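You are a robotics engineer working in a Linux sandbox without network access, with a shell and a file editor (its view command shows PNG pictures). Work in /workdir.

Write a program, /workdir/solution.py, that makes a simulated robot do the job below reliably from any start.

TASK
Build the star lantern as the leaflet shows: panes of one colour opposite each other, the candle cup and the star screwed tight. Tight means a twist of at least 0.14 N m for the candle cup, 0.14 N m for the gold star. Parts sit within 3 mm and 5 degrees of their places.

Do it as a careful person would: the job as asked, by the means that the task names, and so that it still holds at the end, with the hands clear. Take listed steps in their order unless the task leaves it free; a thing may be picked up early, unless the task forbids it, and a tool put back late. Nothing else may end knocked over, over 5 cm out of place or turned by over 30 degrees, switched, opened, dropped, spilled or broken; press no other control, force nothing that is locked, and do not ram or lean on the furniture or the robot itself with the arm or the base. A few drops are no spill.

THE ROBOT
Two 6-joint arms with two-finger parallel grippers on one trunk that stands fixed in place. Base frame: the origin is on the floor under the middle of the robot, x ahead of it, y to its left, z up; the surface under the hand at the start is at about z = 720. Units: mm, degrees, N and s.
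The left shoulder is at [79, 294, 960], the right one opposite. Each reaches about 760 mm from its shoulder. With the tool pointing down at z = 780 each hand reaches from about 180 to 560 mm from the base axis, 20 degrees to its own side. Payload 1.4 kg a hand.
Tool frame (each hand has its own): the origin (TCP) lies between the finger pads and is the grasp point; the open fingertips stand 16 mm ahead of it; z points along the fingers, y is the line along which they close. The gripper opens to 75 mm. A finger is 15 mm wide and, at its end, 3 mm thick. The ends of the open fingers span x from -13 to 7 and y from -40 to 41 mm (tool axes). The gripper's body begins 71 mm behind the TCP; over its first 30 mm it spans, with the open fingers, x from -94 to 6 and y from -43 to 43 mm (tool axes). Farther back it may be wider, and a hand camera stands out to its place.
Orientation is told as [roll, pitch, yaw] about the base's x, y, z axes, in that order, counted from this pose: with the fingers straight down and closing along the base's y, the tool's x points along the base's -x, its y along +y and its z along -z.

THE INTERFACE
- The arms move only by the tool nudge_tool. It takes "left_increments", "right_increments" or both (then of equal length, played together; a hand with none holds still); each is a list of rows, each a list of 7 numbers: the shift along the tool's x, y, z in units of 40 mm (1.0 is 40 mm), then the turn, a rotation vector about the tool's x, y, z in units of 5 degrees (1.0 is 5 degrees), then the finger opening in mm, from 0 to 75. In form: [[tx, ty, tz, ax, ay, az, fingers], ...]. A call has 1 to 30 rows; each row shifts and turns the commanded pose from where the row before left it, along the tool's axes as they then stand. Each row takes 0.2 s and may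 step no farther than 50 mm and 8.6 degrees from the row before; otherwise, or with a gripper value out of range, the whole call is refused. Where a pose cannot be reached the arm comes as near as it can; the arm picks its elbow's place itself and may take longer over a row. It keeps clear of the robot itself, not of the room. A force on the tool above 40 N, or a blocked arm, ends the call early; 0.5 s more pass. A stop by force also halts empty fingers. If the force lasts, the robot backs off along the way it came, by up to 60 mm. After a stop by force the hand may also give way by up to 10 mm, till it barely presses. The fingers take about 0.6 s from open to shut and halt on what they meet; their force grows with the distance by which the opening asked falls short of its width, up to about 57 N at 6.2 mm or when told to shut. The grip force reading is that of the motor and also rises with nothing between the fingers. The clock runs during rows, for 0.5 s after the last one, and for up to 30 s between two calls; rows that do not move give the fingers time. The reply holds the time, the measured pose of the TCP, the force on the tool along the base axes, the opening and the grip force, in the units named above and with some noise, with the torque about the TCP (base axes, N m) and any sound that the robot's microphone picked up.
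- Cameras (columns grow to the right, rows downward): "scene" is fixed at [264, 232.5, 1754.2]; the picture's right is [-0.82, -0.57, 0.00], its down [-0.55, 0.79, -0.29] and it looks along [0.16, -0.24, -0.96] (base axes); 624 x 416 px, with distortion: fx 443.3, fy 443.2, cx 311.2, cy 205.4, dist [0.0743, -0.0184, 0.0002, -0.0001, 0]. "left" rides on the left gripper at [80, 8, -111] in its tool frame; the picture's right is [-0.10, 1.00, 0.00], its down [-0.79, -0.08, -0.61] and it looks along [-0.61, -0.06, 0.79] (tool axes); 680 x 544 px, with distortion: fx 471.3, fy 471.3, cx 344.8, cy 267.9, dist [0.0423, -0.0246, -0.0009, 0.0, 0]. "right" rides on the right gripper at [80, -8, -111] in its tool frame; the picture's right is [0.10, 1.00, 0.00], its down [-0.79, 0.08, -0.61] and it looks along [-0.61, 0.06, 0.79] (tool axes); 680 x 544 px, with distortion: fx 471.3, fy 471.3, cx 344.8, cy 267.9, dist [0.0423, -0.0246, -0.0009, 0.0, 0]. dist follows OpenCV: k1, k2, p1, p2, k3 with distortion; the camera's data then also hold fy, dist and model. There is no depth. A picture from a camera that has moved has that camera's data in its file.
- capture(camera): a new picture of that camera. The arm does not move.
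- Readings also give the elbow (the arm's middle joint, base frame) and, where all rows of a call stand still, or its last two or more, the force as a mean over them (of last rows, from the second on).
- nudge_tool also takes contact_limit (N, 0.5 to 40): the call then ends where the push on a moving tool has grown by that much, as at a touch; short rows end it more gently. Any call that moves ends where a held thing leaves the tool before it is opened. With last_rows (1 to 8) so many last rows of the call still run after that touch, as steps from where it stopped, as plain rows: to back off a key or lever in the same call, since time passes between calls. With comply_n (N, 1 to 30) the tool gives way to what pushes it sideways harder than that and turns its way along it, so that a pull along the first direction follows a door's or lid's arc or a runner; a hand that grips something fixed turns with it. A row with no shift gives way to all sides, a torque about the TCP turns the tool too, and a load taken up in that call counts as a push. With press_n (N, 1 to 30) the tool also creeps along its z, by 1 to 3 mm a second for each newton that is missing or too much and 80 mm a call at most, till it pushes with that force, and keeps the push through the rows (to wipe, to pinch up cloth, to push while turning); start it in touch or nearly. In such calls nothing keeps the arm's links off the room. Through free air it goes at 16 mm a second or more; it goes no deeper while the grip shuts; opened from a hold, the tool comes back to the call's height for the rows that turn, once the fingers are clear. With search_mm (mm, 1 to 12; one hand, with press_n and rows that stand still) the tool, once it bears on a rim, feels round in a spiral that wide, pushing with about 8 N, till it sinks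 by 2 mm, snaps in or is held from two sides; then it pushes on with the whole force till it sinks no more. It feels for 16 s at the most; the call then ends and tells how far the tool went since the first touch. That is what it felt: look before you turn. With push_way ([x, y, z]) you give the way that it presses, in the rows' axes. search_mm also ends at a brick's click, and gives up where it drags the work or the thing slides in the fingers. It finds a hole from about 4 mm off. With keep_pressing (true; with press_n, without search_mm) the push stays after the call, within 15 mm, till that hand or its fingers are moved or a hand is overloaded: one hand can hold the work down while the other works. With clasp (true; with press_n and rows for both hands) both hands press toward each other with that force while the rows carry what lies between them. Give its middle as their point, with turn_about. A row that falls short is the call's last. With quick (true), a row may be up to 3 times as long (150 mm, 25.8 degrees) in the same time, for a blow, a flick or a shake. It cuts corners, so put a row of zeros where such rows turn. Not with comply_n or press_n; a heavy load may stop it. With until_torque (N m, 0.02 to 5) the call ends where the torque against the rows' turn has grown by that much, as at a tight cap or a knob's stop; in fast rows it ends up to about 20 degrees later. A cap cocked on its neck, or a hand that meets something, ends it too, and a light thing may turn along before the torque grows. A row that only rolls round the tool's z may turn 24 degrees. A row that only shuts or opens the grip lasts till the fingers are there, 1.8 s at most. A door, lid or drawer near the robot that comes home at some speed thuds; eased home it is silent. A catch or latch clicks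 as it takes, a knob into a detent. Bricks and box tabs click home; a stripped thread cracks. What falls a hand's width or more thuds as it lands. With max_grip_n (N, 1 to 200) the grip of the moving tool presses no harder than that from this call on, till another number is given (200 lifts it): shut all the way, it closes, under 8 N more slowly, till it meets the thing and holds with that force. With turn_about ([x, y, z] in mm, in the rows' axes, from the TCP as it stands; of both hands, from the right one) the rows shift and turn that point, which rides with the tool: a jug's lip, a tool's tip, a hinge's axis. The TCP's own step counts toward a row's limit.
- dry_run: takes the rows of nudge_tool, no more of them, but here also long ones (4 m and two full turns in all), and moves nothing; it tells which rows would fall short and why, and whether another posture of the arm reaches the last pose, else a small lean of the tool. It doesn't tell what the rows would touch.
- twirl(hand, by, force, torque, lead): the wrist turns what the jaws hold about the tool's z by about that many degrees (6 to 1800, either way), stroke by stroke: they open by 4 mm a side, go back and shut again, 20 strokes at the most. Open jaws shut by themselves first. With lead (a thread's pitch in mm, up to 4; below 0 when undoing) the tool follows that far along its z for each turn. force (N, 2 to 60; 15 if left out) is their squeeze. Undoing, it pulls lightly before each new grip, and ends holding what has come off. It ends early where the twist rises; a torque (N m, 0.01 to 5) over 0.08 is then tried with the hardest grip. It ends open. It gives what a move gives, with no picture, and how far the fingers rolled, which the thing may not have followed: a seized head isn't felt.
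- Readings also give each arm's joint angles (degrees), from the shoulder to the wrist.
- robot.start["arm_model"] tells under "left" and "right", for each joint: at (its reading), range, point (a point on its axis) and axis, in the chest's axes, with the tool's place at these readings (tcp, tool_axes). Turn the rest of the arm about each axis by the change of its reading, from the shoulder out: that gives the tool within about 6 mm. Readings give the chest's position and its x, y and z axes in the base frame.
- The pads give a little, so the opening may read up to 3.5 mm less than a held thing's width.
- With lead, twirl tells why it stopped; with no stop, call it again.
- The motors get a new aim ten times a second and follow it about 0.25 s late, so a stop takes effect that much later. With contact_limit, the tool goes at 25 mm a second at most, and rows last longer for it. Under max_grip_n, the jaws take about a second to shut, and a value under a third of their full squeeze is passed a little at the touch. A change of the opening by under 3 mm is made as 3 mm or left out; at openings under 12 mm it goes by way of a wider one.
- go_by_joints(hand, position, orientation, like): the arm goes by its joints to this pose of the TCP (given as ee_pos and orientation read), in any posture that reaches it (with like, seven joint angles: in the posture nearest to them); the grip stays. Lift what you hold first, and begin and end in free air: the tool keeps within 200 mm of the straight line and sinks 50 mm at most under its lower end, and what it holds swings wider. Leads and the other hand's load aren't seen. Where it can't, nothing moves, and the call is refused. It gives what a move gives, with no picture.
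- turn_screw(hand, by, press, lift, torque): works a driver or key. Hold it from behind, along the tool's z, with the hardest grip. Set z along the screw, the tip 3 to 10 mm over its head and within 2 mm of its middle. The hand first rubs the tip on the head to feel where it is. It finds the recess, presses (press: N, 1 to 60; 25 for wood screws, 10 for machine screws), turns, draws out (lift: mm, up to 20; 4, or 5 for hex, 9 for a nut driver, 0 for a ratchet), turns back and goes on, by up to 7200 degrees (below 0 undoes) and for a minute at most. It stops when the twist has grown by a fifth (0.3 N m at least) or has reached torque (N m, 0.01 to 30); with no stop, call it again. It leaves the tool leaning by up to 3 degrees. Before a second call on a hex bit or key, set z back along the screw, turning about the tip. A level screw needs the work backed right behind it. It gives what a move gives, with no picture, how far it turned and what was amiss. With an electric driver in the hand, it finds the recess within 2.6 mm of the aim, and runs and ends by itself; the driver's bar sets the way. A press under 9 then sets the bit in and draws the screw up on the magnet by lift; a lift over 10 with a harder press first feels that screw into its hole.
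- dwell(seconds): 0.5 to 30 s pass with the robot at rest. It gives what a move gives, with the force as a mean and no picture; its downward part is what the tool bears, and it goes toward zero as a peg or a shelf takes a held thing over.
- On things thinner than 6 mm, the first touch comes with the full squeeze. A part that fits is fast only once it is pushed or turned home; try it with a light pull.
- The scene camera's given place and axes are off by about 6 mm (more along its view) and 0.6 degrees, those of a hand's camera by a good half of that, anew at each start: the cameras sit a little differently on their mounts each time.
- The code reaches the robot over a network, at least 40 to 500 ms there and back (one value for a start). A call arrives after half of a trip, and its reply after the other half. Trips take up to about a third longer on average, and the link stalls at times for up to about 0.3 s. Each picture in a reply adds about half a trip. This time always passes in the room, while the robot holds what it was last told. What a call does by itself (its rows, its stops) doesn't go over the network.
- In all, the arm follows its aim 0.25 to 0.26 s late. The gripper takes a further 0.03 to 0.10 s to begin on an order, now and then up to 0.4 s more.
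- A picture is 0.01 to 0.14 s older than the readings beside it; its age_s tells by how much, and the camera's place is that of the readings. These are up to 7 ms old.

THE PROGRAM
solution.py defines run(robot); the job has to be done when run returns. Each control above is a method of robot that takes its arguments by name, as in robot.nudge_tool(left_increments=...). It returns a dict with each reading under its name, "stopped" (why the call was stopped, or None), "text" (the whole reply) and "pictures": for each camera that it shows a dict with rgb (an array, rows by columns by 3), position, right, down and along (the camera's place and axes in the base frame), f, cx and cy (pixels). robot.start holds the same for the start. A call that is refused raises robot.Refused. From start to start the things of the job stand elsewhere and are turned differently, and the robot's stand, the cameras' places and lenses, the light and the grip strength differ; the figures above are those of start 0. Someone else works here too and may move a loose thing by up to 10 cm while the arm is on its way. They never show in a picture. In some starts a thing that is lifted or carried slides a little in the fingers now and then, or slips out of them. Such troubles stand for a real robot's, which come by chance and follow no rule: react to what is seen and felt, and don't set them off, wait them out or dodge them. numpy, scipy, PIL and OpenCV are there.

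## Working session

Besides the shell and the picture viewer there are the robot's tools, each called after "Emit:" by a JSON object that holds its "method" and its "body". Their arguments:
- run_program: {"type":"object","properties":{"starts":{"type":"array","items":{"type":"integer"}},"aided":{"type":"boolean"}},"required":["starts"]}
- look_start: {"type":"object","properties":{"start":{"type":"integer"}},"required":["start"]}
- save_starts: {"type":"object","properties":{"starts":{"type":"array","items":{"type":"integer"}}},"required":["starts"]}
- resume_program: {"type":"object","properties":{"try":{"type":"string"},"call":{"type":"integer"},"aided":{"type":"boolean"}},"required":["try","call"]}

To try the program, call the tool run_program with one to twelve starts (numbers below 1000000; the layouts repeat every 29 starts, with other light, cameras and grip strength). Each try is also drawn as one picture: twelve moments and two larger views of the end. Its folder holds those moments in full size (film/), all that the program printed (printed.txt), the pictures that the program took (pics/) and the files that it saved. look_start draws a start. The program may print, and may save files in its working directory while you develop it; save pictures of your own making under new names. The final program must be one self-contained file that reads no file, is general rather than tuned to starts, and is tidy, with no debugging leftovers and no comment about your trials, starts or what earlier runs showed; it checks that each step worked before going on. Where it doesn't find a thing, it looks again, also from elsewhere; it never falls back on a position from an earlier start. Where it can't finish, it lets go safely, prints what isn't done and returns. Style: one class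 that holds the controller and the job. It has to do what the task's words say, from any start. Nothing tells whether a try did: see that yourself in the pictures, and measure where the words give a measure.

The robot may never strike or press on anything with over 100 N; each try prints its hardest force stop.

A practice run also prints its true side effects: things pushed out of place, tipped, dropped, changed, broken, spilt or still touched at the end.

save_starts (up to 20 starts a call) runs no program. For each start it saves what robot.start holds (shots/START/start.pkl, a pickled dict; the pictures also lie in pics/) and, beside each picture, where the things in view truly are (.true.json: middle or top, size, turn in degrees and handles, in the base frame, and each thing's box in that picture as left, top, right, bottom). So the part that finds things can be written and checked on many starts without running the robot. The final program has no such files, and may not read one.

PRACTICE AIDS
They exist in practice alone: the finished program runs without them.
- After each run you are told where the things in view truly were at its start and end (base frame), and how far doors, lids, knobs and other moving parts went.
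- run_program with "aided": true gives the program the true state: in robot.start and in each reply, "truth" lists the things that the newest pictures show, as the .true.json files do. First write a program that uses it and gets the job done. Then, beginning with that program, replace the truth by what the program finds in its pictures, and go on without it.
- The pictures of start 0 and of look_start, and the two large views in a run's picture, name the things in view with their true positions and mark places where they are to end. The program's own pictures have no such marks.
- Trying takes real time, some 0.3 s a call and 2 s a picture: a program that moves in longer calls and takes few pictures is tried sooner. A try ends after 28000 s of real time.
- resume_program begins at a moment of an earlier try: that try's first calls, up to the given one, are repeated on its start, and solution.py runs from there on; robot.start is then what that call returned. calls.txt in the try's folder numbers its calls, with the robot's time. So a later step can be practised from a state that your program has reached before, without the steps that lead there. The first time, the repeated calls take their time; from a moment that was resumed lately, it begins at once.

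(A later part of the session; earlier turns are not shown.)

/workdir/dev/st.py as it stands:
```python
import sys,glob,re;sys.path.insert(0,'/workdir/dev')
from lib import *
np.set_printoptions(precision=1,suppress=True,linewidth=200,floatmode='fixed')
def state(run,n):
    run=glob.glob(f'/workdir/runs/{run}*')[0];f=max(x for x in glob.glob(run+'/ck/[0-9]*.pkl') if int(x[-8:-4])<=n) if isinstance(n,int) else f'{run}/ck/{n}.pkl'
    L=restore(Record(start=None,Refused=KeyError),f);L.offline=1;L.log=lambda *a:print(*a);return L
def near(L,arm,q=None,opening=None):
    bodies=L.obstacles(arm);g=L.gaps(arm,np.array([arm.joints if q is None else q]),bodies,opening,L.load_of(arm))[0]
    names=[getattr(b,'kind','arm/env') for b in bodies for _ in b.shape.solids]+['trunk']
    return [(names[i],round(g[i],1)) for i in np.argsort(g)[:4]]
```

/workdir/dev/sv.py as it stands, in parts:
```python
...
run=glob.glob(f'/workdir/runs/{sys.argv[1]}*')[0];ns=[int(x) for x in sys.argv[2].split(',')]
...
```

Emit:
{"method": "run_program", "body": {"starts": [116,109,67,119,39,112,84,115,33,104,100,108], "aided": true}}

```text
start 116: the program ran to its end; ended at 2733 s after 1301 calls; force stops 0; side effects: none; picture: runs/037_start116/film.png
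truly, at the start (base frame, mm): short candle middle [415.0, -103.0, 765.0], turned -8.0 degrees; grooved post middle [430.0, 210.0, 807.0], turned -90.0 degrees; grooved post middle [430.0, 270.0, 807.0], turned -90.0 degrees; grooved post middle [430.0, 330.0, 807.0], turned -90.0 degrees; grooved post middle [430.0, 390.0, 807.0], turned -90.0 degrees; red pane middle [440.0, -217.0, 793.0], turned 0.0 degrees; green pane middle [440.0, -269.0, 793.0], turned 0.0 degrees; red pane middle [440.0, -321.0, 793.0], turned 0.0 degrees; green pane middle [440.0, -373.0, 793.0], turned 0.0 degrees; top frame middle [588.0, 276.0, 738.0], turned -38.0 degrees; tin roof middle [600.0, -240.0, 768.0], turned -90.0 degrees; candle cup middle [415.0, -41.0, 744.0], turned -148.0 degrees; gold star middle [357.0, -75.0, 737.0], turned 36.0 degrees; lantern board middle [515.0, 10.0, 734.0], turned -90.0 degrees; lantern base middle [560.0, 10.0, 742.0], turned -90.0 degrees
truly, at the end (base frame, mm): grooved post middle [511.0, 61.0, 811.0], turned 88.0 degrees; grooved post middle [611.0, 59.0, 811.0], turned -1.0 degrees; grooved post middle [509.0, -39.0, 811.0], turned 179.0 degrees; grooved post middle [609.0, -41.0, 811.0], turned -92.0 degrees; green pane middle [558.0, -40.0, 811.0], turned -2.0 degrees; red pane middle [510.0, 11.0, 811.0], turned 88.0 degrees; green pane middle [561.0, 60.0, 811.0], turned -2.0 degrees; top frame middle [560.0, 10.0, 884.0], turned -92.0 degrees; tin roof middle [560.0, 10.0, 922.0], turned -93.0 degrees; gold star middle [560.0, 10.0, 981.0], turned 149.0 degrees
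371 Setback: the candle is not to be found
done 1301 calls 2732.6 s cpu 288

start 109: the program ran to its end; ended at 3678 s after 1511 calls; force stops 0; side effects: none; picture: runs/037_start109/film.png
truly, at the start (base frame, mm): short candle middle [402.0, -172.0, 765.0], turned -66.0 degrees; grooved post middle [480.0, 160.0, 807.0], turned -90.0 degrees; grooved post middle [480.0, 220.0, 807.0], turned -90.0 degrees; grooved post middle [480.0, 280.0, 807.0], turned -90.0 degrees; grooved post middle [480.0, 340.0, 807.0], turned -90.0 degrees; red pane middle [490.0, -267.0, 793.0], turned 0.0 degrees; green pane middle [490.0, -319.0, 793.0], turned 0.0 degrees; red pane middle [490.0, -371.0, 793.0], turned 0.0 degrees; green pane middle [490.0, -423.0, 793.0], turned 0.0 degrees; top frame middle [659.0, 242.0, 738.0], turned 38.0 degrees; tin roof middle [665.0, -371.0, 768.0], turned -116.0 degrees; candle cup middle [578.0, 62.0, 744.0], turned 77.0 degrees; gold star middle [519.0, -153.0, 737.0], turned 31.0 degrees; lantern board middle [565.0, -40.0, 734.0], turned -90.0 degrees; lantern base middle [610.0, -40.0, 742.0], turned -90.0 degrees
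truly, at the end (base frame, mm): grooved post middle [660.0, -91.0, 811.0], turned -91.0 degrees; grooved post middle [561.0, 11.0, 811.0], turned 88.0 degrees; grooved post middle [559.0, -89.0, 811.0], turned 179.0 degrees; green pane middle [609.0, -90.0, 811.0], turned -1.0 degrees; red pane middle [560.0, -39.0, 811.0], turned 89.0 degrees; top frame middle [610.0, -40.0, 884.0], turned -1.0 degrees; tin roof middle [610.0, -40.0, 923.0], turned -91.0 degrees; gold star middle [610.0, -40.0, 982.0], turned -123.0 degrees
1209 Setback: the star is not on its seat
1212 Setback: no free way for the left arm
1213 Setback: no free way for the left arm
1252 Setback: the star is not to be found
1284 Setback: the star is not to be found
1315 Setback: the star is not to be found
1347 Setback: the star is not to be found
1378 Setback: the star is not to be found
1410 Setback: the star is not to be found
1441 Setback: the star is not to be found
1474 Setback: the star is not to be found
1507 Setback: the star is not to be found
FAILED 15 screwing the star tight

start 67: the program ran to its end; ended at 3350 s after 1655 calls; force stops 0; side effects: none; picture: runs/037_start67/film.png
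truly, at the start (base frame, mm): short candle middle [480.0, -104.0, 765.0], turned 78.0 degrees; grooved post middle [380.0, 210.0, 807.0], turned -90.0 degrees; grooved post middle [380.0, 270.0, 807.0], turned -90.0 degrees; grooved post middle [380.0, 330.0, 807.0], turned -90.0 degrees; grooved post middle [380.0, 390.0, 807.0], turned -90.0 degrees; red pane middle [390.0, -217.0, 793.0], turned 0.0 degrees; green pane middle [390.0, -269.0, 793.0], turned 0.0 degrees; red pane middle [390.0, -321.0, 793.0], turned 0.0 degrees; green pane middle [390.0, -373.0, 793.0], turned 0.0 degrees; top frame middle [553.0, 329.0, 738.0], turned 103.0 degrees; tin roof middle [533.0, -259.0, 768.0], turned -169.0 degrees; candle cup middle [390.0, -8.0, 744.0], turned -122.0 degrees; gold star middle [412.0, -107.0, 737.0], turned 85.0 degrees; lantern board middle [465.0, 10.0, 734.0], turned -90.0 degrees; lantern base middle [510.0, 10.0, 742.0], turned -90.0 degrees
truly, at the end (base frame, mm): grooved post middle [459.0, -40.0, 811.0], turned 179.0 degrees; grooved post middle [560.0, 59.0, 811.0], turned -1.0 degrees; red pane middle [459.0, 11.0, 811.0], turned 89.0 degrees; green pane middle [510.0, 59.0, 811.0], turned -1.0 degrees; top frame middle [510.0, 9.0, 884.0], turned 89.0 degrees; tin roof middle [510.0, 9.0, 922.0], turned 178.0 degrees; gold star middle [510.0, 9.0, 981.0], turned 120.0 degrees
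991 Setback: the post is not as it was left
1037 Setback: the pane has missed its grooves
done 1655 calls 3349.9 s cpu 390

start 119: the program ran to its end; ended at 2684 s after 1383 calls; force stops 0; side effects: none; picture: runs/037_start119/film.png
truly, at the start (base frame, mm): short candle middle [463.0, -28.0, 765.0], turned -177.0 degrees; grooved post middle [430.0, 260.0, 807.0], turned -90.0 degrees; grooved post middle [430.0, 320.0, 807.0], turned -90.0 degrees; grooved post middle [430.0, 380.0, 807.0], turned -90.0 degrees; grooved post middle [430.0, 440.0, 807.0], turned -90.0 degrees; red pane middle [440.0, -167.0, 793.0], turned 0.0 degrees; green pane middle [440.0, -219.0, 793.0], turned 0.0 degrees; red pane middle [440.0, -271.0, 793.0], turned 0.0 degrees; green pane middle [440.0, -323.0, 793.0], turned 0.0 degrees; top frame middle [632.0, 377.0, 738.0], turned 36.0 degrees; tin roof middle [599.0, -232.0, 768.0], turned 73.0 degrees; candle cup middle [521.0, 159.0, 744.0], turned 13.0 degrees; gold star middle [453.0, -82.0, 737.0], turned 46.0 degrees; lantern board middle [515.0, 60.0, 734.0], turned -90.0 degrees; lantern base middle [560.0, 60.0, 742.0], turned -90.0 degrees; yellow t-shirt middle [685.0, -482.0, 758.0], its own corners (two of the hem, then the upper outer ends) [[687.0, -555.0, 721.0], [677.0, -494.0, 721.0], [771.0, -427.0, 721.0], [605.0, -536.0, 721.0]], the middle of its top edge [687.0, -402.0, 732.0], 18% lying open
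truly, at the end (base frame, mm): grooved post middle [511.0, 111.0, 811.0], turned 89.0 degrees; grooved post middle [611.0, 109.0, 811.0], turned -2.0 degrees; grooved post middle [509.0, 11.0, 811.0], turned 179.0 degrees; green pane middle [561.0, 110.0, 811.0], turned -2.0 degrees; red pane middle [510.0, 61.0, 811.0], turned 88.0 degrees; top frame middle [560.0, 60.0, 884.0], turned 88.0 degrees; tin roof middle [560.0, 60.0, 922.0], turned 87.0 degrees; gold star middle [560.0, 60.0, 981.0], turned 118.0 degrees
679 Setback: the pane has missed its grooves
755 Setback: the pane has missed its grooves
done 1383 calls 2683.6 s cpu 251

start 39: the program ran to its end; ended at 1590 s after 832 calls; force stops 0; side effects: none; picture: runs/037_start39/film.png
truly, at the start (base frame, mm): short candle middle [478.0, -187.0, 765.0], turned -147.0 degrees; grooved post middle [530.0, 110.0, 807.0], turned -90.0 degrees; grooved post middle [530.0, 170.0, 807.0], turned -90.0 degrees; grooved post middle [530.0, 230.0, 807.0], turned -90.0 degrees; grooved post middle [530.0, 290.0, 807.0], turned -90.0 degrees; red pane middle [540.0, -317.0, 793.0], turned 0.0 degrees; green pane middle [540.0, -369.0, 793.0], turned 0.0 degrees; red pane middle [540.0, -421.0, 793.0], turned 0.0 degrees; green pane middle [540.0, -473.0, 793.0], turned 0.0 degrees; top frame middle [743.0, 214.0, 738.0], turned -180.0 degrees; tin roof middle [703.0, -415.0, 768.0], turned 28.0 degrees; candle cup middle [516.0, -136.0, 744.0], turned 131.0 degrees; gold star middle [552.0, -196.0, 737.0], turned -171.0 degrees
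truly, at the end (base frame, mm): short candle middle [660.0, -91.0, 797.0], turned -148.0 degrees; grooved post middle [711.0, -41.0, 811.0], turned 93.0 degrees; grooved post middle [710.0, -141.0, 811.0], turned -91.0 degrees; grooved post middle [610.0, -140.0, 811.0], turned 180.0 degrees; grooved post middle [611.0, -40.0, 811.0], turned 89.0 degrees; red pane middle [646.0, -90.0, 876.0], turned 89.0 degrees; green pane middle [540.0, -370.0, 793.0], turned 0.0 degrees; red pane middle [540.0, -422.0, 793.0], turned 0.0 degrees; green pane middle [540.0, -474.0, 793.0], turned 0.0 degrees; top frame middle [743.0, 214.0, 738.0], turned -180.0 degrees; tin roof middle [703.0, -415.0, 768.0], turned 28.0 degrees; candle cup middle [660.0, -90.0, 762.0], turned -155.0 degrees; gold star middle [484.0, 45.0, 737.0], turned 28.0 degrees
823 Setback: the pane is not on its seat
830 Setback: no grip reaches the pane
832 Setback: no grip reaches the pane
832 Setback: no grip reaches the pane
832 Setback: no grip reaches the pane
832 Setback: no grip reaches the pane
832 Setback: no grip reaches the pane
832 Setback: no grip reaches the pane
832 Setback: no grip reaches the pane
832 Setback: no grip reaches the pane
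FAILED 8 the far red pane

start 112: the program ran to its end; ended at 3128 s after 1686 calls; force stops 0; side effects: none; picture: runs/037_start112/film.png
truly, at the start (base frame, mm): short candle middle [461.0, -100.0, 765.0], turned -13.0 degrees; grooved post middle [530.0, 210.0, 807.0], turned -90.0 degrees; grooved post middle [530.0, 270.0, 807.0], turned -90.0 degrees; grooved post middle [530.0, 330.0, 807.0], turned -90.0 degrees; grooved post middle [530.0, 390.0, 807.0], turned -90.0 degrees; red pane middle [540.0, -217.0, 793.0], turned 0.0 degrees; green pane middle [540.0, -269.0, 793.0], turned 0.0 degrees; red pane middle [540.0, -321.0, 793.0], turned 0.0 degrees; green pane middle [540.0, -373.0, 793.0], turned 0.0 degrees; top frame middle [728.0, 319.0, 738.0], turned -101.0 degrees; tin roof middle [692.0, -290.0, 768.0], turned 82.0 degrees; candle cup middle [538.0, 40.0, 744.0], turned 12.0 degrees; gold star middle [476.0, -53.0, 737.0], turned 14.0 degrees; lantern board middle [615.0, 10.0, 734.0], turned -90.0 degrees; lantern base middle [660.0, 10.0, 742.0], turned -90.0 degrees
truly, at the end (base frame, mm): grooved post middle [605.0, -39.0, 811.0], turned 179.0 degrees; grooved post middle [607.0, 61.0, 811.0], turned 89.0 degrees; grooved post middle [708.0, 60.0, 811.0], turned -1.0 degrees; grooved post middle [706.0, -40.0, 811.0], turned -91.0 degrees; red pane middle [674.0, 11.0, 876.0], turned 88.0 degrees; green pane middle [656.0, -40.0, 811.0], turned -1.0 degrees; red pane middle [606.0, 11.0, 811.0], turned -91.0 degrees; green pane middle [658.0, 61.0, 811.0], turned 0.0 degrees; top frame middle [727.0, 319.0, 738.0], turned -101.0 degrees; tin roof middle [686.0, -289.0, 768.0], turned 82.0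 degrees; gold star middle [472.0, -50.0, 737.0], turned 14.0 degrees
928 Setback: the post is not as it was left
943 Setback: the post is not as it was left
999 Setback: the post is not as it was left
1009 Setback: the post is not as it was left
1128 Setback: the post is not as it was left
1147 Setback: the post is not as it was left
1237 Setback: the post is not as it was left
1246 Setback: the post is not as it was left
1419 Setback: the pane has missed its grooves
1634 Setback: the pane is not on its seat
1642 Setback: no grip reaches the pane
1670 Setback: the grip on the pane has missed
1677 Setback: no grip reaches the pane
1680 Setback: no grip reaches the pane
1680 Setback: no grip reaches the pane
1680 Setback: no grip reaches the pane
1682 Setback: no free way for the right arm
1684 Setback: no free way for the right arm
1686 Setback: no free way for the right arm
FAILED 11 the right green pane

start 84: the program ran to its end; ended at 2451 s after 1225 calls; force stops 0; side effects: none; picture: runs/037_start84/film.png
truly, at the start (base frame, mm): short candle middle [434.0, -196.0, 765.0], turned -1.0 degrees; grooved post middle [480.0, 60.0, 807.0], turned -90.0 degrees; grooved post middle [480.0, 120.0, 807.0], turned -90.0 degrees; grooved post middle [480.0, 180.0, 807.0], turned -90.0 degrees; grooved post middle [480.0, 240.0, 807.0], turned -90.0 degrees; red pane middle [490.0, -367.0, 793.0], turned 0.0 degrees; green pane middle [490.0, -419.0, 793.0], turned 0.0 degrees; red pane middle [490.0, -471.0, 793.0], turned 0.0 degrees; green pane middle [490.0, -523.0, 793.0], turned 0.0 degrees; top frame middle [679.0, 143.0, 738.0], turned -108.0 degrees; tin roof middle [691.0, -469.0, 768.0], turned -115.0 degrees; candle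 cup middle [493.0, -7.0, 744.0], turned 78.0 degrees; gold star middle [380.0, -278.0, 729.0], turned -172.0 degrees; lantern board middle [565.0, -140.0, 734.0], turned -90.0 degrees; lantern base middle [610.0, -140.0, 742.0], turned -90.0 degrees
truly, at the end (base frame, mm): grooved post middle [559.0, -189.0, 811.0], turned 179.0 degrees; grooved post middle [661.0, -91.0, 811.0], turned 89.0 degrees; grooved post middle [561.0, -89.0, 811.0], turned 178.0 degrees; green pane middle [610.0, -90.0, 811.0], turned -2.0 degrees; red pane middle [560.0, -139.0, 811.0], turned 89.0 degrees; top frame middle [609.0, -140.0, 884.0], turned -91.0 degrees; tin roof middle [609.0, -140.0, 923.0], turned -92.0 degrees; gold star middle [609.0, -140.0, 981.0], turned 88.0 degrees
done 1225 calls 2450.8 s cpu 205

start 115: the program ran to its end; ended at 2191 s after 1025 calls; force stops 0; side effects: none; picture: runs/037_start115/film.png
truly, at the start (base frame, mm): short candle middle [469.0, -255.0, 765.0], turned -163.0 degrees; grooved post middle [480.0, 60.0, 807.0], turned -90.0 degrees; grooved post middle [480.0, 120.0, 807.0], turned -90.0 degrees; grooved post middle [480.0, 180.0, 807.0], turned -90.0 degrees; grooved post middle [480.0, 240.0, 807.0], turned -90.0 degrees; red pane middle [490.0, -367.0, 793.0], turned 0.0 degrees; green pane middle [490.0, -419.0, 793.0], turned 0.0 degrees; red pane middle [490.0, -471.0, 793.0], turned 0.0 degrees; green pane middle [490.0, -523.0, 793.0], turned 0.0 degrees; top frame middle [658.0, 157.0, 738.0], turned 129.0 degrees; tin roof middle [629.0, -447.0, 768.0], turned -174.0 degrees; candle cup middle [470.0, -22.0, 744.0], turned -75.0 degrees; gold star middle [530.0, -280.0, 756.0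], turned -90.0 degrees
truly, at the end (base frame, mm): short candle middle [609.0, -140.0, 797.0], turned -165.0 degrees; grooved post middle [559.0, -190.0, 811.0], turned 180.0 degrees; grooved post middle [661.0, -91.0, 811.0], turned 90.0 degrees; grooved post middle [660.0, -191.0, 811.0], turned -90.0 degrees; grooved post middle [560.0, -90.0, 811.0], turned 179.0 degrees; red pane middle [651.0, -141.0, 929.0], turned 90.0 degrees; green pane middle [490.0, -420.0, 793.0], turned 0.0 degrees; red pane middle [490.0, -472.0, 793.0], turned 0.0 degrees; green pane middle [490.0, -524.0, 793.0], turned 0.0 degrees; top frame middle [658.0, 157.0, 738.0], turned 129.0 degrees; tin roof middle [629.0, -447.0, 768.0], turned -174.0 degrees; candle cup middle [610.0, -140.0, 762.0], turned -106.0 degrees; gold star middle [434.0, -68.0, 756.0], turned 46.0 degrees
713 Setback: the pane is not on its seat
756 Setback: the pane is not to be found
789 Setback: the pane is not to be found
823 Setback: the pane is not to be found
855 Setback: the pane is not to be found
888 Setback: the pane is not to be found
921 Setback: the pane is not to be found
955 Setback: the pane is not to be found
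987 Setback: the pane is not to be found
1021 Setback: the pane is not to be found
FAILED 8 the far red pane

start 33: the program ran to its end; ended at 2660 s after 1321 calls; force stops 0; side effects: none; picture: runs/037_start33/film.png
truly, at the start (base frame, mm): short candle middle [469.0, -160.0, 765.0], turned -24.0 degrees; grooved post middle [480.0, 110.0, 807.0], turned -90.0 degrees; grooved post middle [480.0, 170.0, 807.0], turned -90.0 degrees; grooved post middle [480.0, 230.0, 807.0], turned -90.0 degrees; grooved post middle [480.0, 290.0, 807.0], turned -90.0 degrees; red pane middle [490.0, -317.0, 793.0], turned 0.0 degrees; green pane middle [490.0, -369.0, 793.0], turned 0.0 degrees; red pane middle [490.0, -421.0, 793.0], turned 0.0 degrees; green pane middle [490.0, -473.0, 793.0], turned 0.0 degrees; top frame middle [660.0, 198.0, 738.0], turned 90.0 degrees; tin roof middle [656.0, -440.0, 768.0], turned -158.0 degrees; candle cup middle [570.0, 49.0, 744.0], turned -30.0 degrees; gold star middle [397.0, -146.0, 733.0], turned 112.0 degrees
truly, at the end (base frame, mm): grooved post middle [559.0, -140.0, 811.0], turned 179.0 degrees; grooved post middle [661.0, -41.0, 811.0], turned 89.0 degrees; grooved post middle [561.0, -40.0, 811.0], turned 179.0 degrees; green pane middle [611.0, -40.0, 811.0], turned -1.0 degrees; red pane middle [560.0, -89.0, 811.0], turned 88.0 degrees; top frame middle [610.0, -90.0, 884.0], turned 88.0 degrees; tin roof middle [610.0, -90.0, 922.0], turned 177.0 degrees; gold star middle [610.0, -90.0, 981.0], turned 88.0 degrees
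59 Setback: the cup is not where it was
916 Setback: the frame has slipped out of the hand
done 1321 calls 2659.6 s cpu 232

start 104: the program ran to its end; ended at 2712 s after 1322 calls; force stops 0; side effects: none; picture: runs/037_start104/film.png
truly, at the start (base frame, mm): short candle middle [554.0, -186.0, 765.0], turned 56.0 degrees; grooved post middle [480.0, 110.0, 807.0], turned -90.0 degrees; grooved post middle [480.0, 170.0, 807.0], turned -90.0 degrees; grooved post middle [480.0, 230.0, 807.0], turned -90.0 degrees; grooved post middle [480.0, 290.0, 807.0], turned -90.0 degrees; red pane middle [490.0, -317.0, 793.0], turned 0.0 degrees; green pane middle [490.0, -369.0, 793.0], turned 0.0 degrees; red pane middle [490.0, -421.0, 793.0], turned 0.0 degrees; green pane middle [490.0, -473.0, 793.0], turned 0.0 degrees; top frame middle [646.0, 184.0, 738.0], turned 85.0 degrees; tin roof middle [650.0, -340.0, 768.0], turned -90.0 degrees; candle cup middle [510.0, -118.0, 744.0], turned -1.0 degrees; gold star middle [374.0, -230.0, 728.0], turned -22.0 degrees
truly, at the end (base frame, mm): grooved post middle [661.0, -41.0, 811.0], turned 88.0 degrees; grooved post middle [559.0, -139.0, 811.0], turned 178.0 degrees; grooved post middle [561.0, -39.0, 811.0], turned 178.0 degrees; red pane middle [560.0, -89.0, 811.0], turned 88.0 degrees; green pane middle [611.0, -40.0, 811.0], turned -1.0 degrees; top frame middle [610.0, -91.0, 884.0], turned 88.0 degrees; tin roof middle [610.0, -91.0, 922.0], turned -93.0 degrees; gold star middle [610.0, -91.0, 981.0], turned 119.0 degrees
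done 1322 calls 2711.6 s cpu 210

start 100: the program ran to its end; ended at 3404 s after 1614 calls; force stops 0; side effects: none; picture: runs/037_start100/film.png
truly, at the start (base frame, mm): short candle middle [407.0, -161.0, 765.0], turned -167.0 degrees; grooved post middle [480.0, 160.0, 807.0], turned -90.0 degrees; grooved post middle [480.0, 220.0, 807.0], turned -90.0 degrees; grooved post middle [480.0, 280.0, 807.0], turned -90.0 degrees; grooved post middle [480.0, 340.0, 807.0], turned -90.0 degrees; red pane middle [490.0, -267.0, 793.0], turned 0.0 degrees; green pane middle [490.0, -319.0, 793.0], turned 0.0 degrees; red pane middle [490.0, -371.0, 793.0], turned 0.0 degrees; green pane middle [490.0, -423.0, 793.0], turned 0.0 degrees; top frame middle [641.0, 222.0, 738.0], turned 7.0 degrees; tin roof middle [656.0, -315.0, 768.0], turned -54.0 degrees; candle cup middle [495.0, -13.0, 744.0], turned 12.0 degrees; gold star middle [401.0, -101.0, 733.0], turned 117.0 degrees; lantern board middle [565.0, -40.0, 734.0], turned -90.0 degrees; lantern base middle [610.0, -40.0, 742.0], turned -90.0 degrees
truly, at the end (base frame, mm): grooved post middle [661.0, 9.0, 811.0], turned -2.0 degrees; grooved post middle [559.0, -89.0, 811.0], turned 179.0 degrees; grooved post middle [561.0, 11.0, 811.0], turned 179.0 degrees; green pane middle [611.0, 10.0, 811.0], turned -1.0 degrees; red pane middle [560.0, -39.0, 811.0], turned 89.0 degrees; top frame middle [610.0, -40.0, 884.0], turned 89.0 degrees; tin roof middle [610.0, -40.0, 923.0], turned -92.0 degrees; gold star middle [610.0, -40.0, 981.0], turned 148.0 degrees
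933 Setback: the pane has missed its grooves
998 Setback: the pane has missed its grooves
done 1614 calls 3403.6 s cpu 304

start 108: the program ran to its end; ended at 3701 s after 1797 calls; force stops 0; side effects: none; picture: runs/037_start108/film.png
truly, at the start (base frame, mm): short candle middle [384.0, -261.0, 756.0], turned 89.0 degrees; grooved post middle [480.0, 160.0, 807.0], turned -90.0 degrees; grooved post middle [480.0, 220.0, 807.0], turned -90.0 degrees; grooved post middle [480.0, 280.0, 807.0], turned -90.0 degrees; grooved post middle [480.0, 340.0, 807.0], turned -90.0 degrees; red pane middle [490.0, -267.0, 793.0], turned 0.0 degrees; green pane middle [490.0, -319.0, 793.0], turned 0.0 degrees; red pane middle [490.0, -371.0, 793.0], turned 0.0 degrees; green pane middle [490.0, -423.0, 793.0], turned 0.0 degrees; top frame middle [665.0, 189.0, 738.0], turned -164.0 degrees; tin roof middle [666.0, -351.0, 768.0], turned -67.0 degrees; candle cup middle [479.0, 55.0, 744.0], turned 28.0 degrees; gold star middle [559.0, -168.0, 737.0], turned -47.0 degrees
truly, at the end (base frame, mm): grooved post middle [661.0, -91.0, 811.0], turned -90.0 degrees; grooved post middle [662.0, 10.0, 811.0], turned 0.0 degrees; grooved post middle [561.0, 10.0, 811.0], turned 90.0 degrees; grooved post middle [561.0, -90.0, 811.0], turned 180.0 degrees; green pane middle [612.0, 10.0, 811.0], turned 1.0 degrees; red pane middle [561.0, -40.0, 811.0], turned 90.0 degrees; green pane middle [612.0, -91.0, 811.0], turned 0.0 degrees; top frame middle [611.0, -40.0, 884.0], turned 180.0 degrees; tin roof middle [612.0, -40.0, 923.0], turned -90.0 degrees; gold star middle [561.0, -169.0, 737.0], turned -47.0 degrees; lantern board middle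 [565.0, -40.0, 734.0], turned -90.0 degrees; lantern base middle [611.0, -40.0, 742.0], turned -90.0 degrees; lantern leaflet middle [893.0, -101.0, 853.0], turned -95.0 degrees; yellow t-shirt middle [735.0, -582.0, 758.0], its own corners (two of the hem, then the upper outer ends) [[737.0, -655.0, 721.0], [727.0, -594.0, 721.0], [821.0, -527.0, 721.0], [655.0, -636.0, 721.0]], the middle of its top edge [737.0, -502.0, 732.0], 18% lying open
774 Setback: the post is not as it was left
792 Setback: the post is not as it was left
897 Setback: the post is not as it was left
914 Setback: the post is not as it was left
990 Setback: the post is not as it was left
1021 Setback: the post is not as it was left
1122 Setback: the post is not as it was left
1272 Setback: the post is not as it was left
1287 Setback: the post is not as it was left
1370 Setback: the post is not as it was left
1380 Setback: the post is not as it was left
1439 Setback: the post is not as it was left
1660 Setback: the post is not as it was left
1669 Setback: the post is not as it was left
CRASH 14 TimeoutError('time limit')
```

```bash
cd /workdir; for s in 39 115 112; do echo == $s; awk '/STEP 8/{p=1} /STEP 9/{p=0} p' runs/037_start$s/log.txt | grep "PLAN\|off\|GROOV\|SEAT\|REPORT\|line\|sits\|watch" | head -48 | cut -c1-175; done
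```

```text
== 39
[743 1417s] PLAN pane right 2.72 grip [-15.   0. 118.] tilt 50 berth h128 lean36 cpu 0
[761 1454s]   watch left True [-254.49   78.54   37.52] head cpu 0.3
[762 1454s]   line 19 [-2.57  1.68 24.51  0.11 -0.32 -0.38]
[772 1466s]   line 19 [ 1.57  0.17 18.03 -0.24 -1.82  0.31]
[775 1477s]   watch left True [-49.07 225.27 141.78] head cpu 0.4
[776 1477s]   line 19 [ 1.81  0.68 17.88 -0.26 -1.56  0.35]
[785 1487s]   line 19 [ 1.55  0.11 17.51 -0.18 -1.39  0.17]
[786 1490s]   off SWUNG1 [ 0.07 -0.13  5.94 -0.36 -0.37  0.18] F [-1.  -0.4  2. ] aim-q [ 0.    2.01 -0.   -0.06 -0.    0.  ] w 2.1
[787 1490s]   line 5.94 [ 0.27 -0.6   6.74 -0.28 -0.42  0.23]
[794 1497s]   line 5.94 [ 0.54 -0.16  3.78 -0.1  -0.61  0.17]
[795 1500s]   off SWUNG1 [ 1.16 -0.02 -2.55 -0.14 -0.27  0.16] F [-4.4 -0.8  2. ] aim-q [ 0.    2.38  0.05  0.32 -0.    0.04] w 2.1
[796 1500s]   off IN True [ 1.67 -0.23 -1.22  0.12 -0.59  0.33] F [-4.4 -0.8  2. ] aim-q [ 0.    2.38  0.05  0.32 -0.    0.04] w 2.1
[799 1514s]   watch left True [-309.08   98.83   45.12] head cpu 1.3
[800 1514s] GROOVED True [0.61, 0.8]
[810 1532s]   sits False 0.63 82 [(0.74, 275), (0.64, 315)]
[813 1540s]   watch right True [-277.82 -180.28  206.47]  cpu 0.2
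[814 1540s]   sits False 0.44 39 [(0.84, 157), (0.27, 119)]
[816 1548s]   watch left True [-325.08  204.99  236.28]  cpu 0.6
[817 1548s]   sits False 0.43 35 [(0.19, 116), (0.78, 140)]
[819 1554s]   watch right True [-225.11 -240.1    40.52]  cpu 0.1
[820 1554s]   sits False 0.82 34 [(0.85, 229), (0.72, 90)]
[822 1559s]   watch left True [-168.28  325.97  129.74]  cpu 0.4
[823 1559s]   sits False 0.34 21 [(0.71, 157), (0.73, 187)]
[823 1559s] SEAT pane 0.34 [ 0.08  0.31 -0.12 -0.    0.    0.36]
[823 1559s] REPORT Setback: the pane is not on its seat
[829 1582s]   watch right True [-281.49  -11.82  174.35]  cpu 0.4
[830 1582s] REPORT Setback: no grip reaches the pane
[832 1590s] REPORT Setback: no grip reaches the pane
[832 1590s] REPORT Setback: no grip reaches the pane
[832 1590s] REPORT Setback: no grip reaches the pane
[832 1590s] REPORT Setback: no grip reaches the pane
[832 1590s] REPORT Setback: no grip reaches the pane
[832 1590s] REPORT Setback: no grip reaches the pane
[832 1590s] REPORT Setback: no grip reaches the pane
[832 1590s] REPORT Setback: no grip reaches the pane
== 115
[641 1280s] PLAN pane right 3.81 grip [  0.   0. 110.] tilt 45 berth h128 lean28 cpu 0
[658 1320s]   watch left True [-311.26   99.31   43.37] head cpu 1.4
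[659 1320s]   line 19 [-0.54  3.57 28.29 -0.23 -0.04 -0.34]
[666 1329s]   line 19 [ 1.93  0.17 17.07  0.57 -1.6  -0.09]
[669 1342s]   watch left True [ 10.69 228.68 139.78] head cpu 1.9
[670 1342s]   line 19 [-0.04  1.02 17.23  0.48 -1.64  0.46]
[675 1347s]   line 19 [ 2.75  0.   18.33  0.6  -1.54 -0.16]
[676 1350s]   off SWUNG1 [ 1.29 -0.19  6.9   0.44 -0.45 -0.16] F [-2.9 -0.5  0.9] aim-q [ 0.    1.75 -0.03 -0.01  0.01 -0.  ] w 2.0
[677 1350s]   line 6.9 [ 1.49 -0.37  7.21  0.53 -0.6  -0.06]
[683 1356s]   line 6.9 [ 1.07 -0.18  7.21  0.52 -0.46 -0.24]
[684 1360s]   off SWUNG1 [-0.38 -0.31 -3.81  0.38  0.57 -0.24] F [-5.2 -0.3  0.2] aim-q [ 0.    2.1  -0.04  0.04 -0.    0.  ] w 2.0
[685 1360s]   off IN True [ 0.2  -0.37 -3.2   0.56  0.37 -0.23] F [-5.2 -0.3  0.2] aim-q [ 0.    2.1  -0.04  0.04 -0.    0.  ] w 2.0
[688 1375s]   watch left True [-309.18   99.25   44.73] head cpu 4.8
[689 1375s] GROOVED True [0.72, 0.53]
[699 1394s]   sits False 0.68 75 [(0.74, 229), (0.72, 346)]
[702 1402s]   watch right True [-268.1   -91.73  270.36]  cpu 0.3
[703 1402s]   sits False 0.07 42 [(0.62, 134), (0.66, 134)]
[706 1413s]   watch left True [-323.6   205.32  236.02]  cpu 1.0
[707 1413s]   sits False 0.18 35 [(0.7, 116), (0.79, 139)]
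[709 1418s]   watch right True [-154.88 -170.68  141.75]  cpu 0.3
[710 1418s]   sits False 0.56 42 [(0.72, 183), (0.67, 145)]
[712 1423s]   watch left True [-147.41  277.02  109.07]  cpu 0.4
[713 1423s]   sits False 0.12 26 [(0.8, 179), (0.85, 223)]
[713 1423s] SEAT pane 0.12 [ 0.31  0.18  0.18  0.08  0.05 -0.57]
[713 1423s] REPORT Setback: the pane is not on its seat
[720 1447s]   watch right True [-239.93  -15.77  228.62]  cpu 0.6
[723 1456s]   watch left True [-174.41  342.03  236.78]  cpu 0.5
[733 1482s]   watch right True [ 16.2    0.75 300.43]  cpu 1.1
[736 1488s]   watch right True [ 16.24  -4.01 300.03]  cpu 0.9
[740 1499s]   watch left True [-14.13  -3.86 300.53]  cpu 1.1
[743 1506s]   watch right True [-217.03 -146.53  248.76]  cpu 0.3
[746 1512s]   watch left True [-195.65  -99.08  204.92]  cpu 0.8
[749 1519s]   watch right True [ 12.03 -13.21 299.61]  cpu 0.8
[752 1526s]   watch left True [-18.9   -0.32 357.49]  cpu 0.6
[755 1532s]   watch right True [-217.11 -144.3   248.11]  cpu 0.3
[756 1532s] REPORT Setback: the pane is not to be found
[766 1558s]   watch right True [ 16.19   0.16 301.17]  cpu 1.1
[769 1564s]   watch right True [ 15.4   -6.77 299.47]  cpu 0.9
[773 1574s]   watch left True [-15.24  -3.2  299.71]  cpu 1.0
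[776 1582s]   watch right True [-217.26 -146.72  248.92]  cpu 0.4
[779 1588s]   watch left True [-195.36  -98.49  208.62]  cpu 0.8
[782 1594s]   watch right True [ 12.02 -13.08 299.42]  cpu 0.9
[785 1602s]   watch left True [-19.74  -0.76 357.99]  cpu 0.6
[788 1608s]   watch right True [-216.68 -144.84  248.75]  cpu 0.4
[789 1608s] REPORT Setback: the pane is not to be found
[799 1634s]   watch right True [ 19.04   1.16 359.99]  cpu 1.2
[802 1640s]   watch right True [ 17.    -3.38 299.56]  cpu 0.9
[806 1651s]   watch left True [-15.15  -4.82 300.69]  cpu 1.1
== 112
[722 1372s] PLAN pane right 2.89 grip [-15.   0. 118.] tilt 60 berth h128 lean36 cpu 1
[743 1414s]   watch left True [-311.73   13.18  111.12] head cpu 0.3
[744 1414s]   line 19 [-2.08  2.95 29.72 -0.2  -0.59 -0.11]
[755 1427s]   line 19 [ 2.07  0.03 17.07 -0.11 -2.32  0.47]
[758 1441s]   watch left True [-39.76 191.9  185.53] head cpu 0.4
[759 1441s]   line 19 [ 2.26  0.41 18.11  0.13 -2.27  0.45]
[764 1446s]   line 19 [ 1.8   0.5  18.07  0.24 -2.05  0.36]
[765 1449s]   off SWUNG1 [ 1.21  0.26 10.98  0.06 -1.51  0.35] F [-2.  -0.6  2.1] aim-q [ 0.    2.26 -0.01  0.03 -0.    0.  ] w 2.2
[766 1449s]   line 10.98 [ 1.39 -0.27 11.42  0.2  -1.66  0.53]
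[771 1454s]   line 10.98 [ 2.01 -0.3  11.55  0.3  -0.62 -0.38]
[777 1460s]   line 10.98 [ 1.21  0.74 12.13  0.48 -0.58 -0.06]
[778 1464s]   off SWUNG1 [ 0.39  0.15 -3.48  0.12  0.48 -0.08] F [-5.1 -1.3  1.1] aim-q [ 0.01  2.22 -0.07  0.27 -0.01 -0.01] w 2.2
[779 1464s]   off IN True [ 0.95 -0.09 -2.94  0.13  0.34  0.02] F [-5.1 -1.3  1.1] aim-q [ 0.01  2.22 -0.07  0.27 -0.01 -0.01] w 2.2
[782 1474s]   watch left True [-311.04   99.42   45.27] head cpu 0.6
[783 1474s] GROOVED True [0.55, 0.85]
[793 1493s]   sits False 0.65 65 [(0.78, 274), (0.77, 262)]
[796 1501s]   watch right True [-221.33 -245.94  204.96]  cpu 0.3
[797 1501s]   sits False 0.43 32 [(0.75, 160), (0.68, 102)]
[799 1509s]   watch left True [-279.57  179.46  205.12]  cpu 0.6
[800 1509s]   sits False 0.28 36 [(0.73, 117), (0.79, 159)]
[802 1514s]   watch right True [-363.58 -119.01  234.69]  cpu 0.3
[803 1514s]   sits True 0.46 34 [(0.71, 127), (0.73, 128)]
[803 1514s] SEAT pane 0.46 [-0.47  0.58 -2.29 -0.16 -0.31  2.25]
```

```bash
cd /workdir; cat dev/zf.py dev/sv.py; python tmp/e5.py 037
```

```text
# zf.py run:n,... : zoom on the held part's foot in the picture of call n (raw | overlay)
import sys;sys.path.insert(0,'/workdir/dev')
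from st import *
out=[];r=int(sys.argv[2]) if len(sys.argv)>2 else 100;ry=int(sys.argv[3]) if len(sys.argv)>3 else 36
for a in sys.argv[1].split(','):
    run,n=a.split(':');n=int(n);run=glob.glob(f'/workdir/runs/{run}*')[0]
    L=state(os.path.basename(run),n);arm=[a for a in L.arms if a.held][0];w=L.other(arm)
    shot,name,pts,_=pickle.load(open(f'{run}/v/{n:04d}.pkl','rb'));im=cv2.imread(pics_of(run)[shot])
    v=Record(pose=L.tool(w)@w.mount,**w.lens);c=L.project(v,arm.held.pose[:3,3]).astype(int)
    x0,y0=np.clip(c[0]-r,0,680-2*r),np.clip(c[1]-ry,0,544-2*ry);sc=680/(2*r)
    im=cv2.resize(im[y0:y0+2*ry,x0:x0+2*r],None,fx=sc,fy=sc,interpolation=cv2.INTER_CUBIC);o=im.copy()
    for u in (pts-(x0,y0)+0.5)*sc-0.5: cv2.circle(o,tuple((u*8).astype(int)),7,(255,0,255),-1,cv2.LINE_AA,3)
    row=np.ascontiguousarray(np.c_[im[::-1,::-1].transpose(2,0,1),o[::-1,::-1].transpose(2,0,1)].transpose(1,2,0));cv2.putText(row,a,(3,14),0,0.5,(255,0,0),1);out.append(row)
cv2.imwrite('/workdir/tmp/m.png',np.concatenate(out))
# sv.py run n1,n2,.. [radius px around focus (0 = whole)] [cell size] [cols] : overlays of saved looks -> tmp/m.png
import sys,pickle,glob,os,cv2,numpy as np
run=glob.glob(f'/workdir/runs/{sys.argv[1]}*')[0];ns=[int(x) for x in sys.argv[2].split(',')]
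r=int(sys.argv[3]) if len(sys.argv)>3 else 0;cell=int(sys.argv[4]) if len(sys.argv)>4 else 680;cols=int(sys.argv[5]) if len(sys.argv)>5 else 2
files=[f for f in sorted(glob.glob(run+'/pics/*.png'),key=lambda f:int(os.path.basename(f).split('_')[0])) if not os.path.basename(f).startswith('000_')]
out=[]
for n in ns:
    shot,name,pts,focus=pickle.load(open(f'{run}/v/{abs(n):04d}.pkl','rb'));im=cv2.imread(files[shot]);h,w=im.shape[:2]
    if r: x0,y0=int(np.clip(focus[0]-r,0,w-2*r)),int(np.clip(focus[1]-r,0,h-2*r));im=im[y0:y0+2*r,x0:x0+2*r]
    else: x0=y0=0
    sc=cell/im.shape[1];im=cv2.resize(im,None,fx=sc,fy=sc,interpolation=cv2.INTER_CUBIC)
    if n>0:
      for u in (pts-(x0,y0)+0.5)*sc-0.5: cv2.circle(im,tuple((u*8).astype(int)),7 if sc>1.4 else 4,(255,0,255),-1,cv2.LINE_AA,3)
    if name!='scene': im=np.ascontiguousarray(im[::-1,::-1])
    cv2.putText(im,f'{n} {name}',(3,14),0,0.5,(255,255,0),1);out.append(im)
h=max(i.shape[0] for i in out);W=np.zeros((h*((len(out)+cols-1)//cols),cell*min(cols,len(out))+2,3),np.uint8)
for j,i in enumerate(out): W[j//cols*h:j//cols*h+i.shape[0],j%cols*cell:j%cols*cell+i.shape[1]]=i
cv2.imwrite('/workdir/tmp/m.png',W)
00 8 T11:+0.6 seat+1.9
00 9 T24:+0.1 seat+0.5
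00 10 T32:+0.4 T32:-0.1 T48:+0.1 seat-0.1
00 11 T32:-0.9 seat-0.1
04 8 T21:-0.4 seat+0.3
04 9 T14:-0.5 seat+0.2
04 10 T33:-0.2 seat+0.2
04 11 T33:-0.5 seat+1.5
08 8 T13:+0.5 seat-29.5
08 9 seat+0.2
08 10 F30:+1.7 F31:+2.0 T34:+0.8 seat-0.0
08 11 T33:-0.4 seat-1.3
09 8 T16:-1.3 seat+0.6
09 9 T6:-0.8 seat+1.0
09 10 T48:+0.7 seat-0.8
09 11 T32:+0.1 seat-0.7
12 8 T24:+0.8 seat-28.3
12 9 F12:-4.1 F13:-3.4 F12:-2.7 T12:-3.0 T12:-2.7 seat-4.4
12 10 T33:-0.1 seat+1.1
12 11 T33:+0.3 seat+0.0
15 8 T18:-0.2 seat-9.4
16 8 T11:-1.2 seat+0.2
16 9 T3:-0.5 seat-0.9
16 10 T33:+0.5 seat+0.8
16 11 T33:-0.6 seat-0.7
19 8 F9:-0.5 T9:+0.5 seat+1.1
19 9 T2:+0.6 T3:-0.3 T11:-0.5 seat+0.7
19 10 T34:-1.9 seat-0.0
19 11 T33:-0.2 seat-0.1
33 8 T18:-0.2 seat+0.0
33 9 T12:-0.7 seat-0.5
33 10 T19:-0.8 seat-0.3
33 11 T34:+0.1 seat-1.4
39 8 T14:+0.1 seat-64.3
67 8 T9:-0.9 seat+1.3
67 9 T2:+0.3 T2:-0.3 seat-2.3
67 10 T32:-0.7 seat+0.8
67 11 T33:+0.4 seat-0.6
84 8 T20:+0.4 seat-0.6
84 9 T4:-0.8 seat-0.9
84 10 T33:+0.2 seat-1.0
84 11 T33:-0.6 seat+0.3
```

```bash
cd /workdir; grep -B14 -m1 "SEAT pane" runs/037_start108/log.txt | cut -c1-150; awk '/STEP 8/{p=1} /STEP 9/{p=0} p' runs/037_start108/log.txt | grep "PLAN\|off\|GROOV\|SEAT\|REPORT\|sits" | cut -c1-150; python - <<'E'
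import subprocess,cv2,numpy as np
rows=[]
for r,ns in (('037_start39','-800,-809,-810,-814'),('037_start115','-689,-698,-699,-703'),('037_start112','-783,-792,-793,-797')):
    subprocess.run(['python','dev/sv.py',r,ns,'0','480','4']);rows.append(cv2.imread('tmp/m.png'))
cv2.imwrite('tmp/m.png',np.vstack(rows))
E
```

```text
[649 1407s] look left sure 0.6 1125 chg [ 3.92  1.38  2.06  0.44 -0.05 -0.64] cpu 0.4
[649 1407s]   measure pane 0.67 137 chg [ 0.36 -0.01  0.36 -0.62 -0.18 -0.6 ] vague 2.59 true [-0.8 -0.1 -0. ] t33 y90.0
[649 1407s]    obs [ 4.24  0.34 -2.41 -0.4  -0.66  0.5 ] base [-0.46 -0.58 -0.52] [-0.98  0.62 -0.39] [-0.48 -0.12 -0.13] sc [(0.66, 133), (0.82, 234)
[649 1407s]   measure post 0.81 236 chg [ 0.06  0.03 -0.03 -1.24  0.18 -0.09] vague 0.44 true [ 1.7 -0.5  0.1] t1 y-90.0
[649 1407s]   measure post 0.85 181 chg [-0.04 -0.18 -0.24 -0.5  -0.12 -0.11] vague 0.37 true [1.3 0.7 0.1] t1 y0.0
[649 1407s] GROOVED True [0.28, 0.85]
[658 1427s] look left sure 0.61 1067 chg [ 0.42 -0.31 -0.01 -0.06 -0.08 -0.01] cpu 0.4
[659 1427s] look right fair 0.56 145 chg [-2.81  0.67  0.01  0.33  0.44 -1.86] cpu 0.4
[659 1427s]   measure pane 0.66 66 chg [ 0.06  0.   -3.16 -0.13  0.11  2.01] vague 6.84 true [-30.7   0.1 119.6] t29 y91.0
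[659 1427s]   sits False 0.66 66 [(0.79, 214), (0.75, 248)]
[662 1436s]   watch right True [-186.81 -209.02  170.74]  cpu 0.4
[663 1436s] look right sure 0.74 745 chg [ 0.93 -0.38 -0.51  0.11  0.11  0.02] cpu 0.4
[663 1436s]   measure pane 0.55 37 chg [-0.29 -0.01 -1.39 -0.11 -0.38  1.68] vague 14.24 true [-29.5   0.2 117.9] t29 y91.0
[663 1436s]   sits True 0.55 37 [(0.77, 190), (0.69, 113)]
[663 1436s] SEAT pane 0.55 [-0.66  0.33 -1.5  -0.11 -0.38  2.21]
[553 1240s] PLAN pane right 3.92 grip [-15.   0. 110.] tilt 55 berth h128 lean32 cpu 1
[624 1368s]   off SWUNG1 [ 0.16 -0.46  2.68 -0.15 -0.32  0.06] F [-6.  -1.4  0. ] aim-q [ 0.02  1.69  0.2  -0.2  -0.01  0.  ] w 2.1
[644 1395s]   off SWUNG1 [ 1.56  0.33 -3.33 -0.01 -0.17  0.36] F [-6.  -1.   1.2] aim-q [ 0.    2.37  0.07  0.39 -0.    0.03] w 2.1
[645 1395s]   off IN True [ 1.98 -0.05 -3.08  0.46 -0.51  0.63] F [-6.  -1.   1.2] aim-q [ 0.    2.37  0.07  0.39 -0.    0.03] w 2.1
[649 1407s] GROOVED True [0.28, 0.85]
[659 1427s]   sits False 0.66 66 [(0.79, 214), (0.75, 248)]
[663 1436s]   sits True 0.55 37 [(0.77, 190), (0.69, 113)]
[663 1436s] SEAT pane 0.55 [-0.66  0.33 -1.5  -0.11 -0.38  2.21]
```

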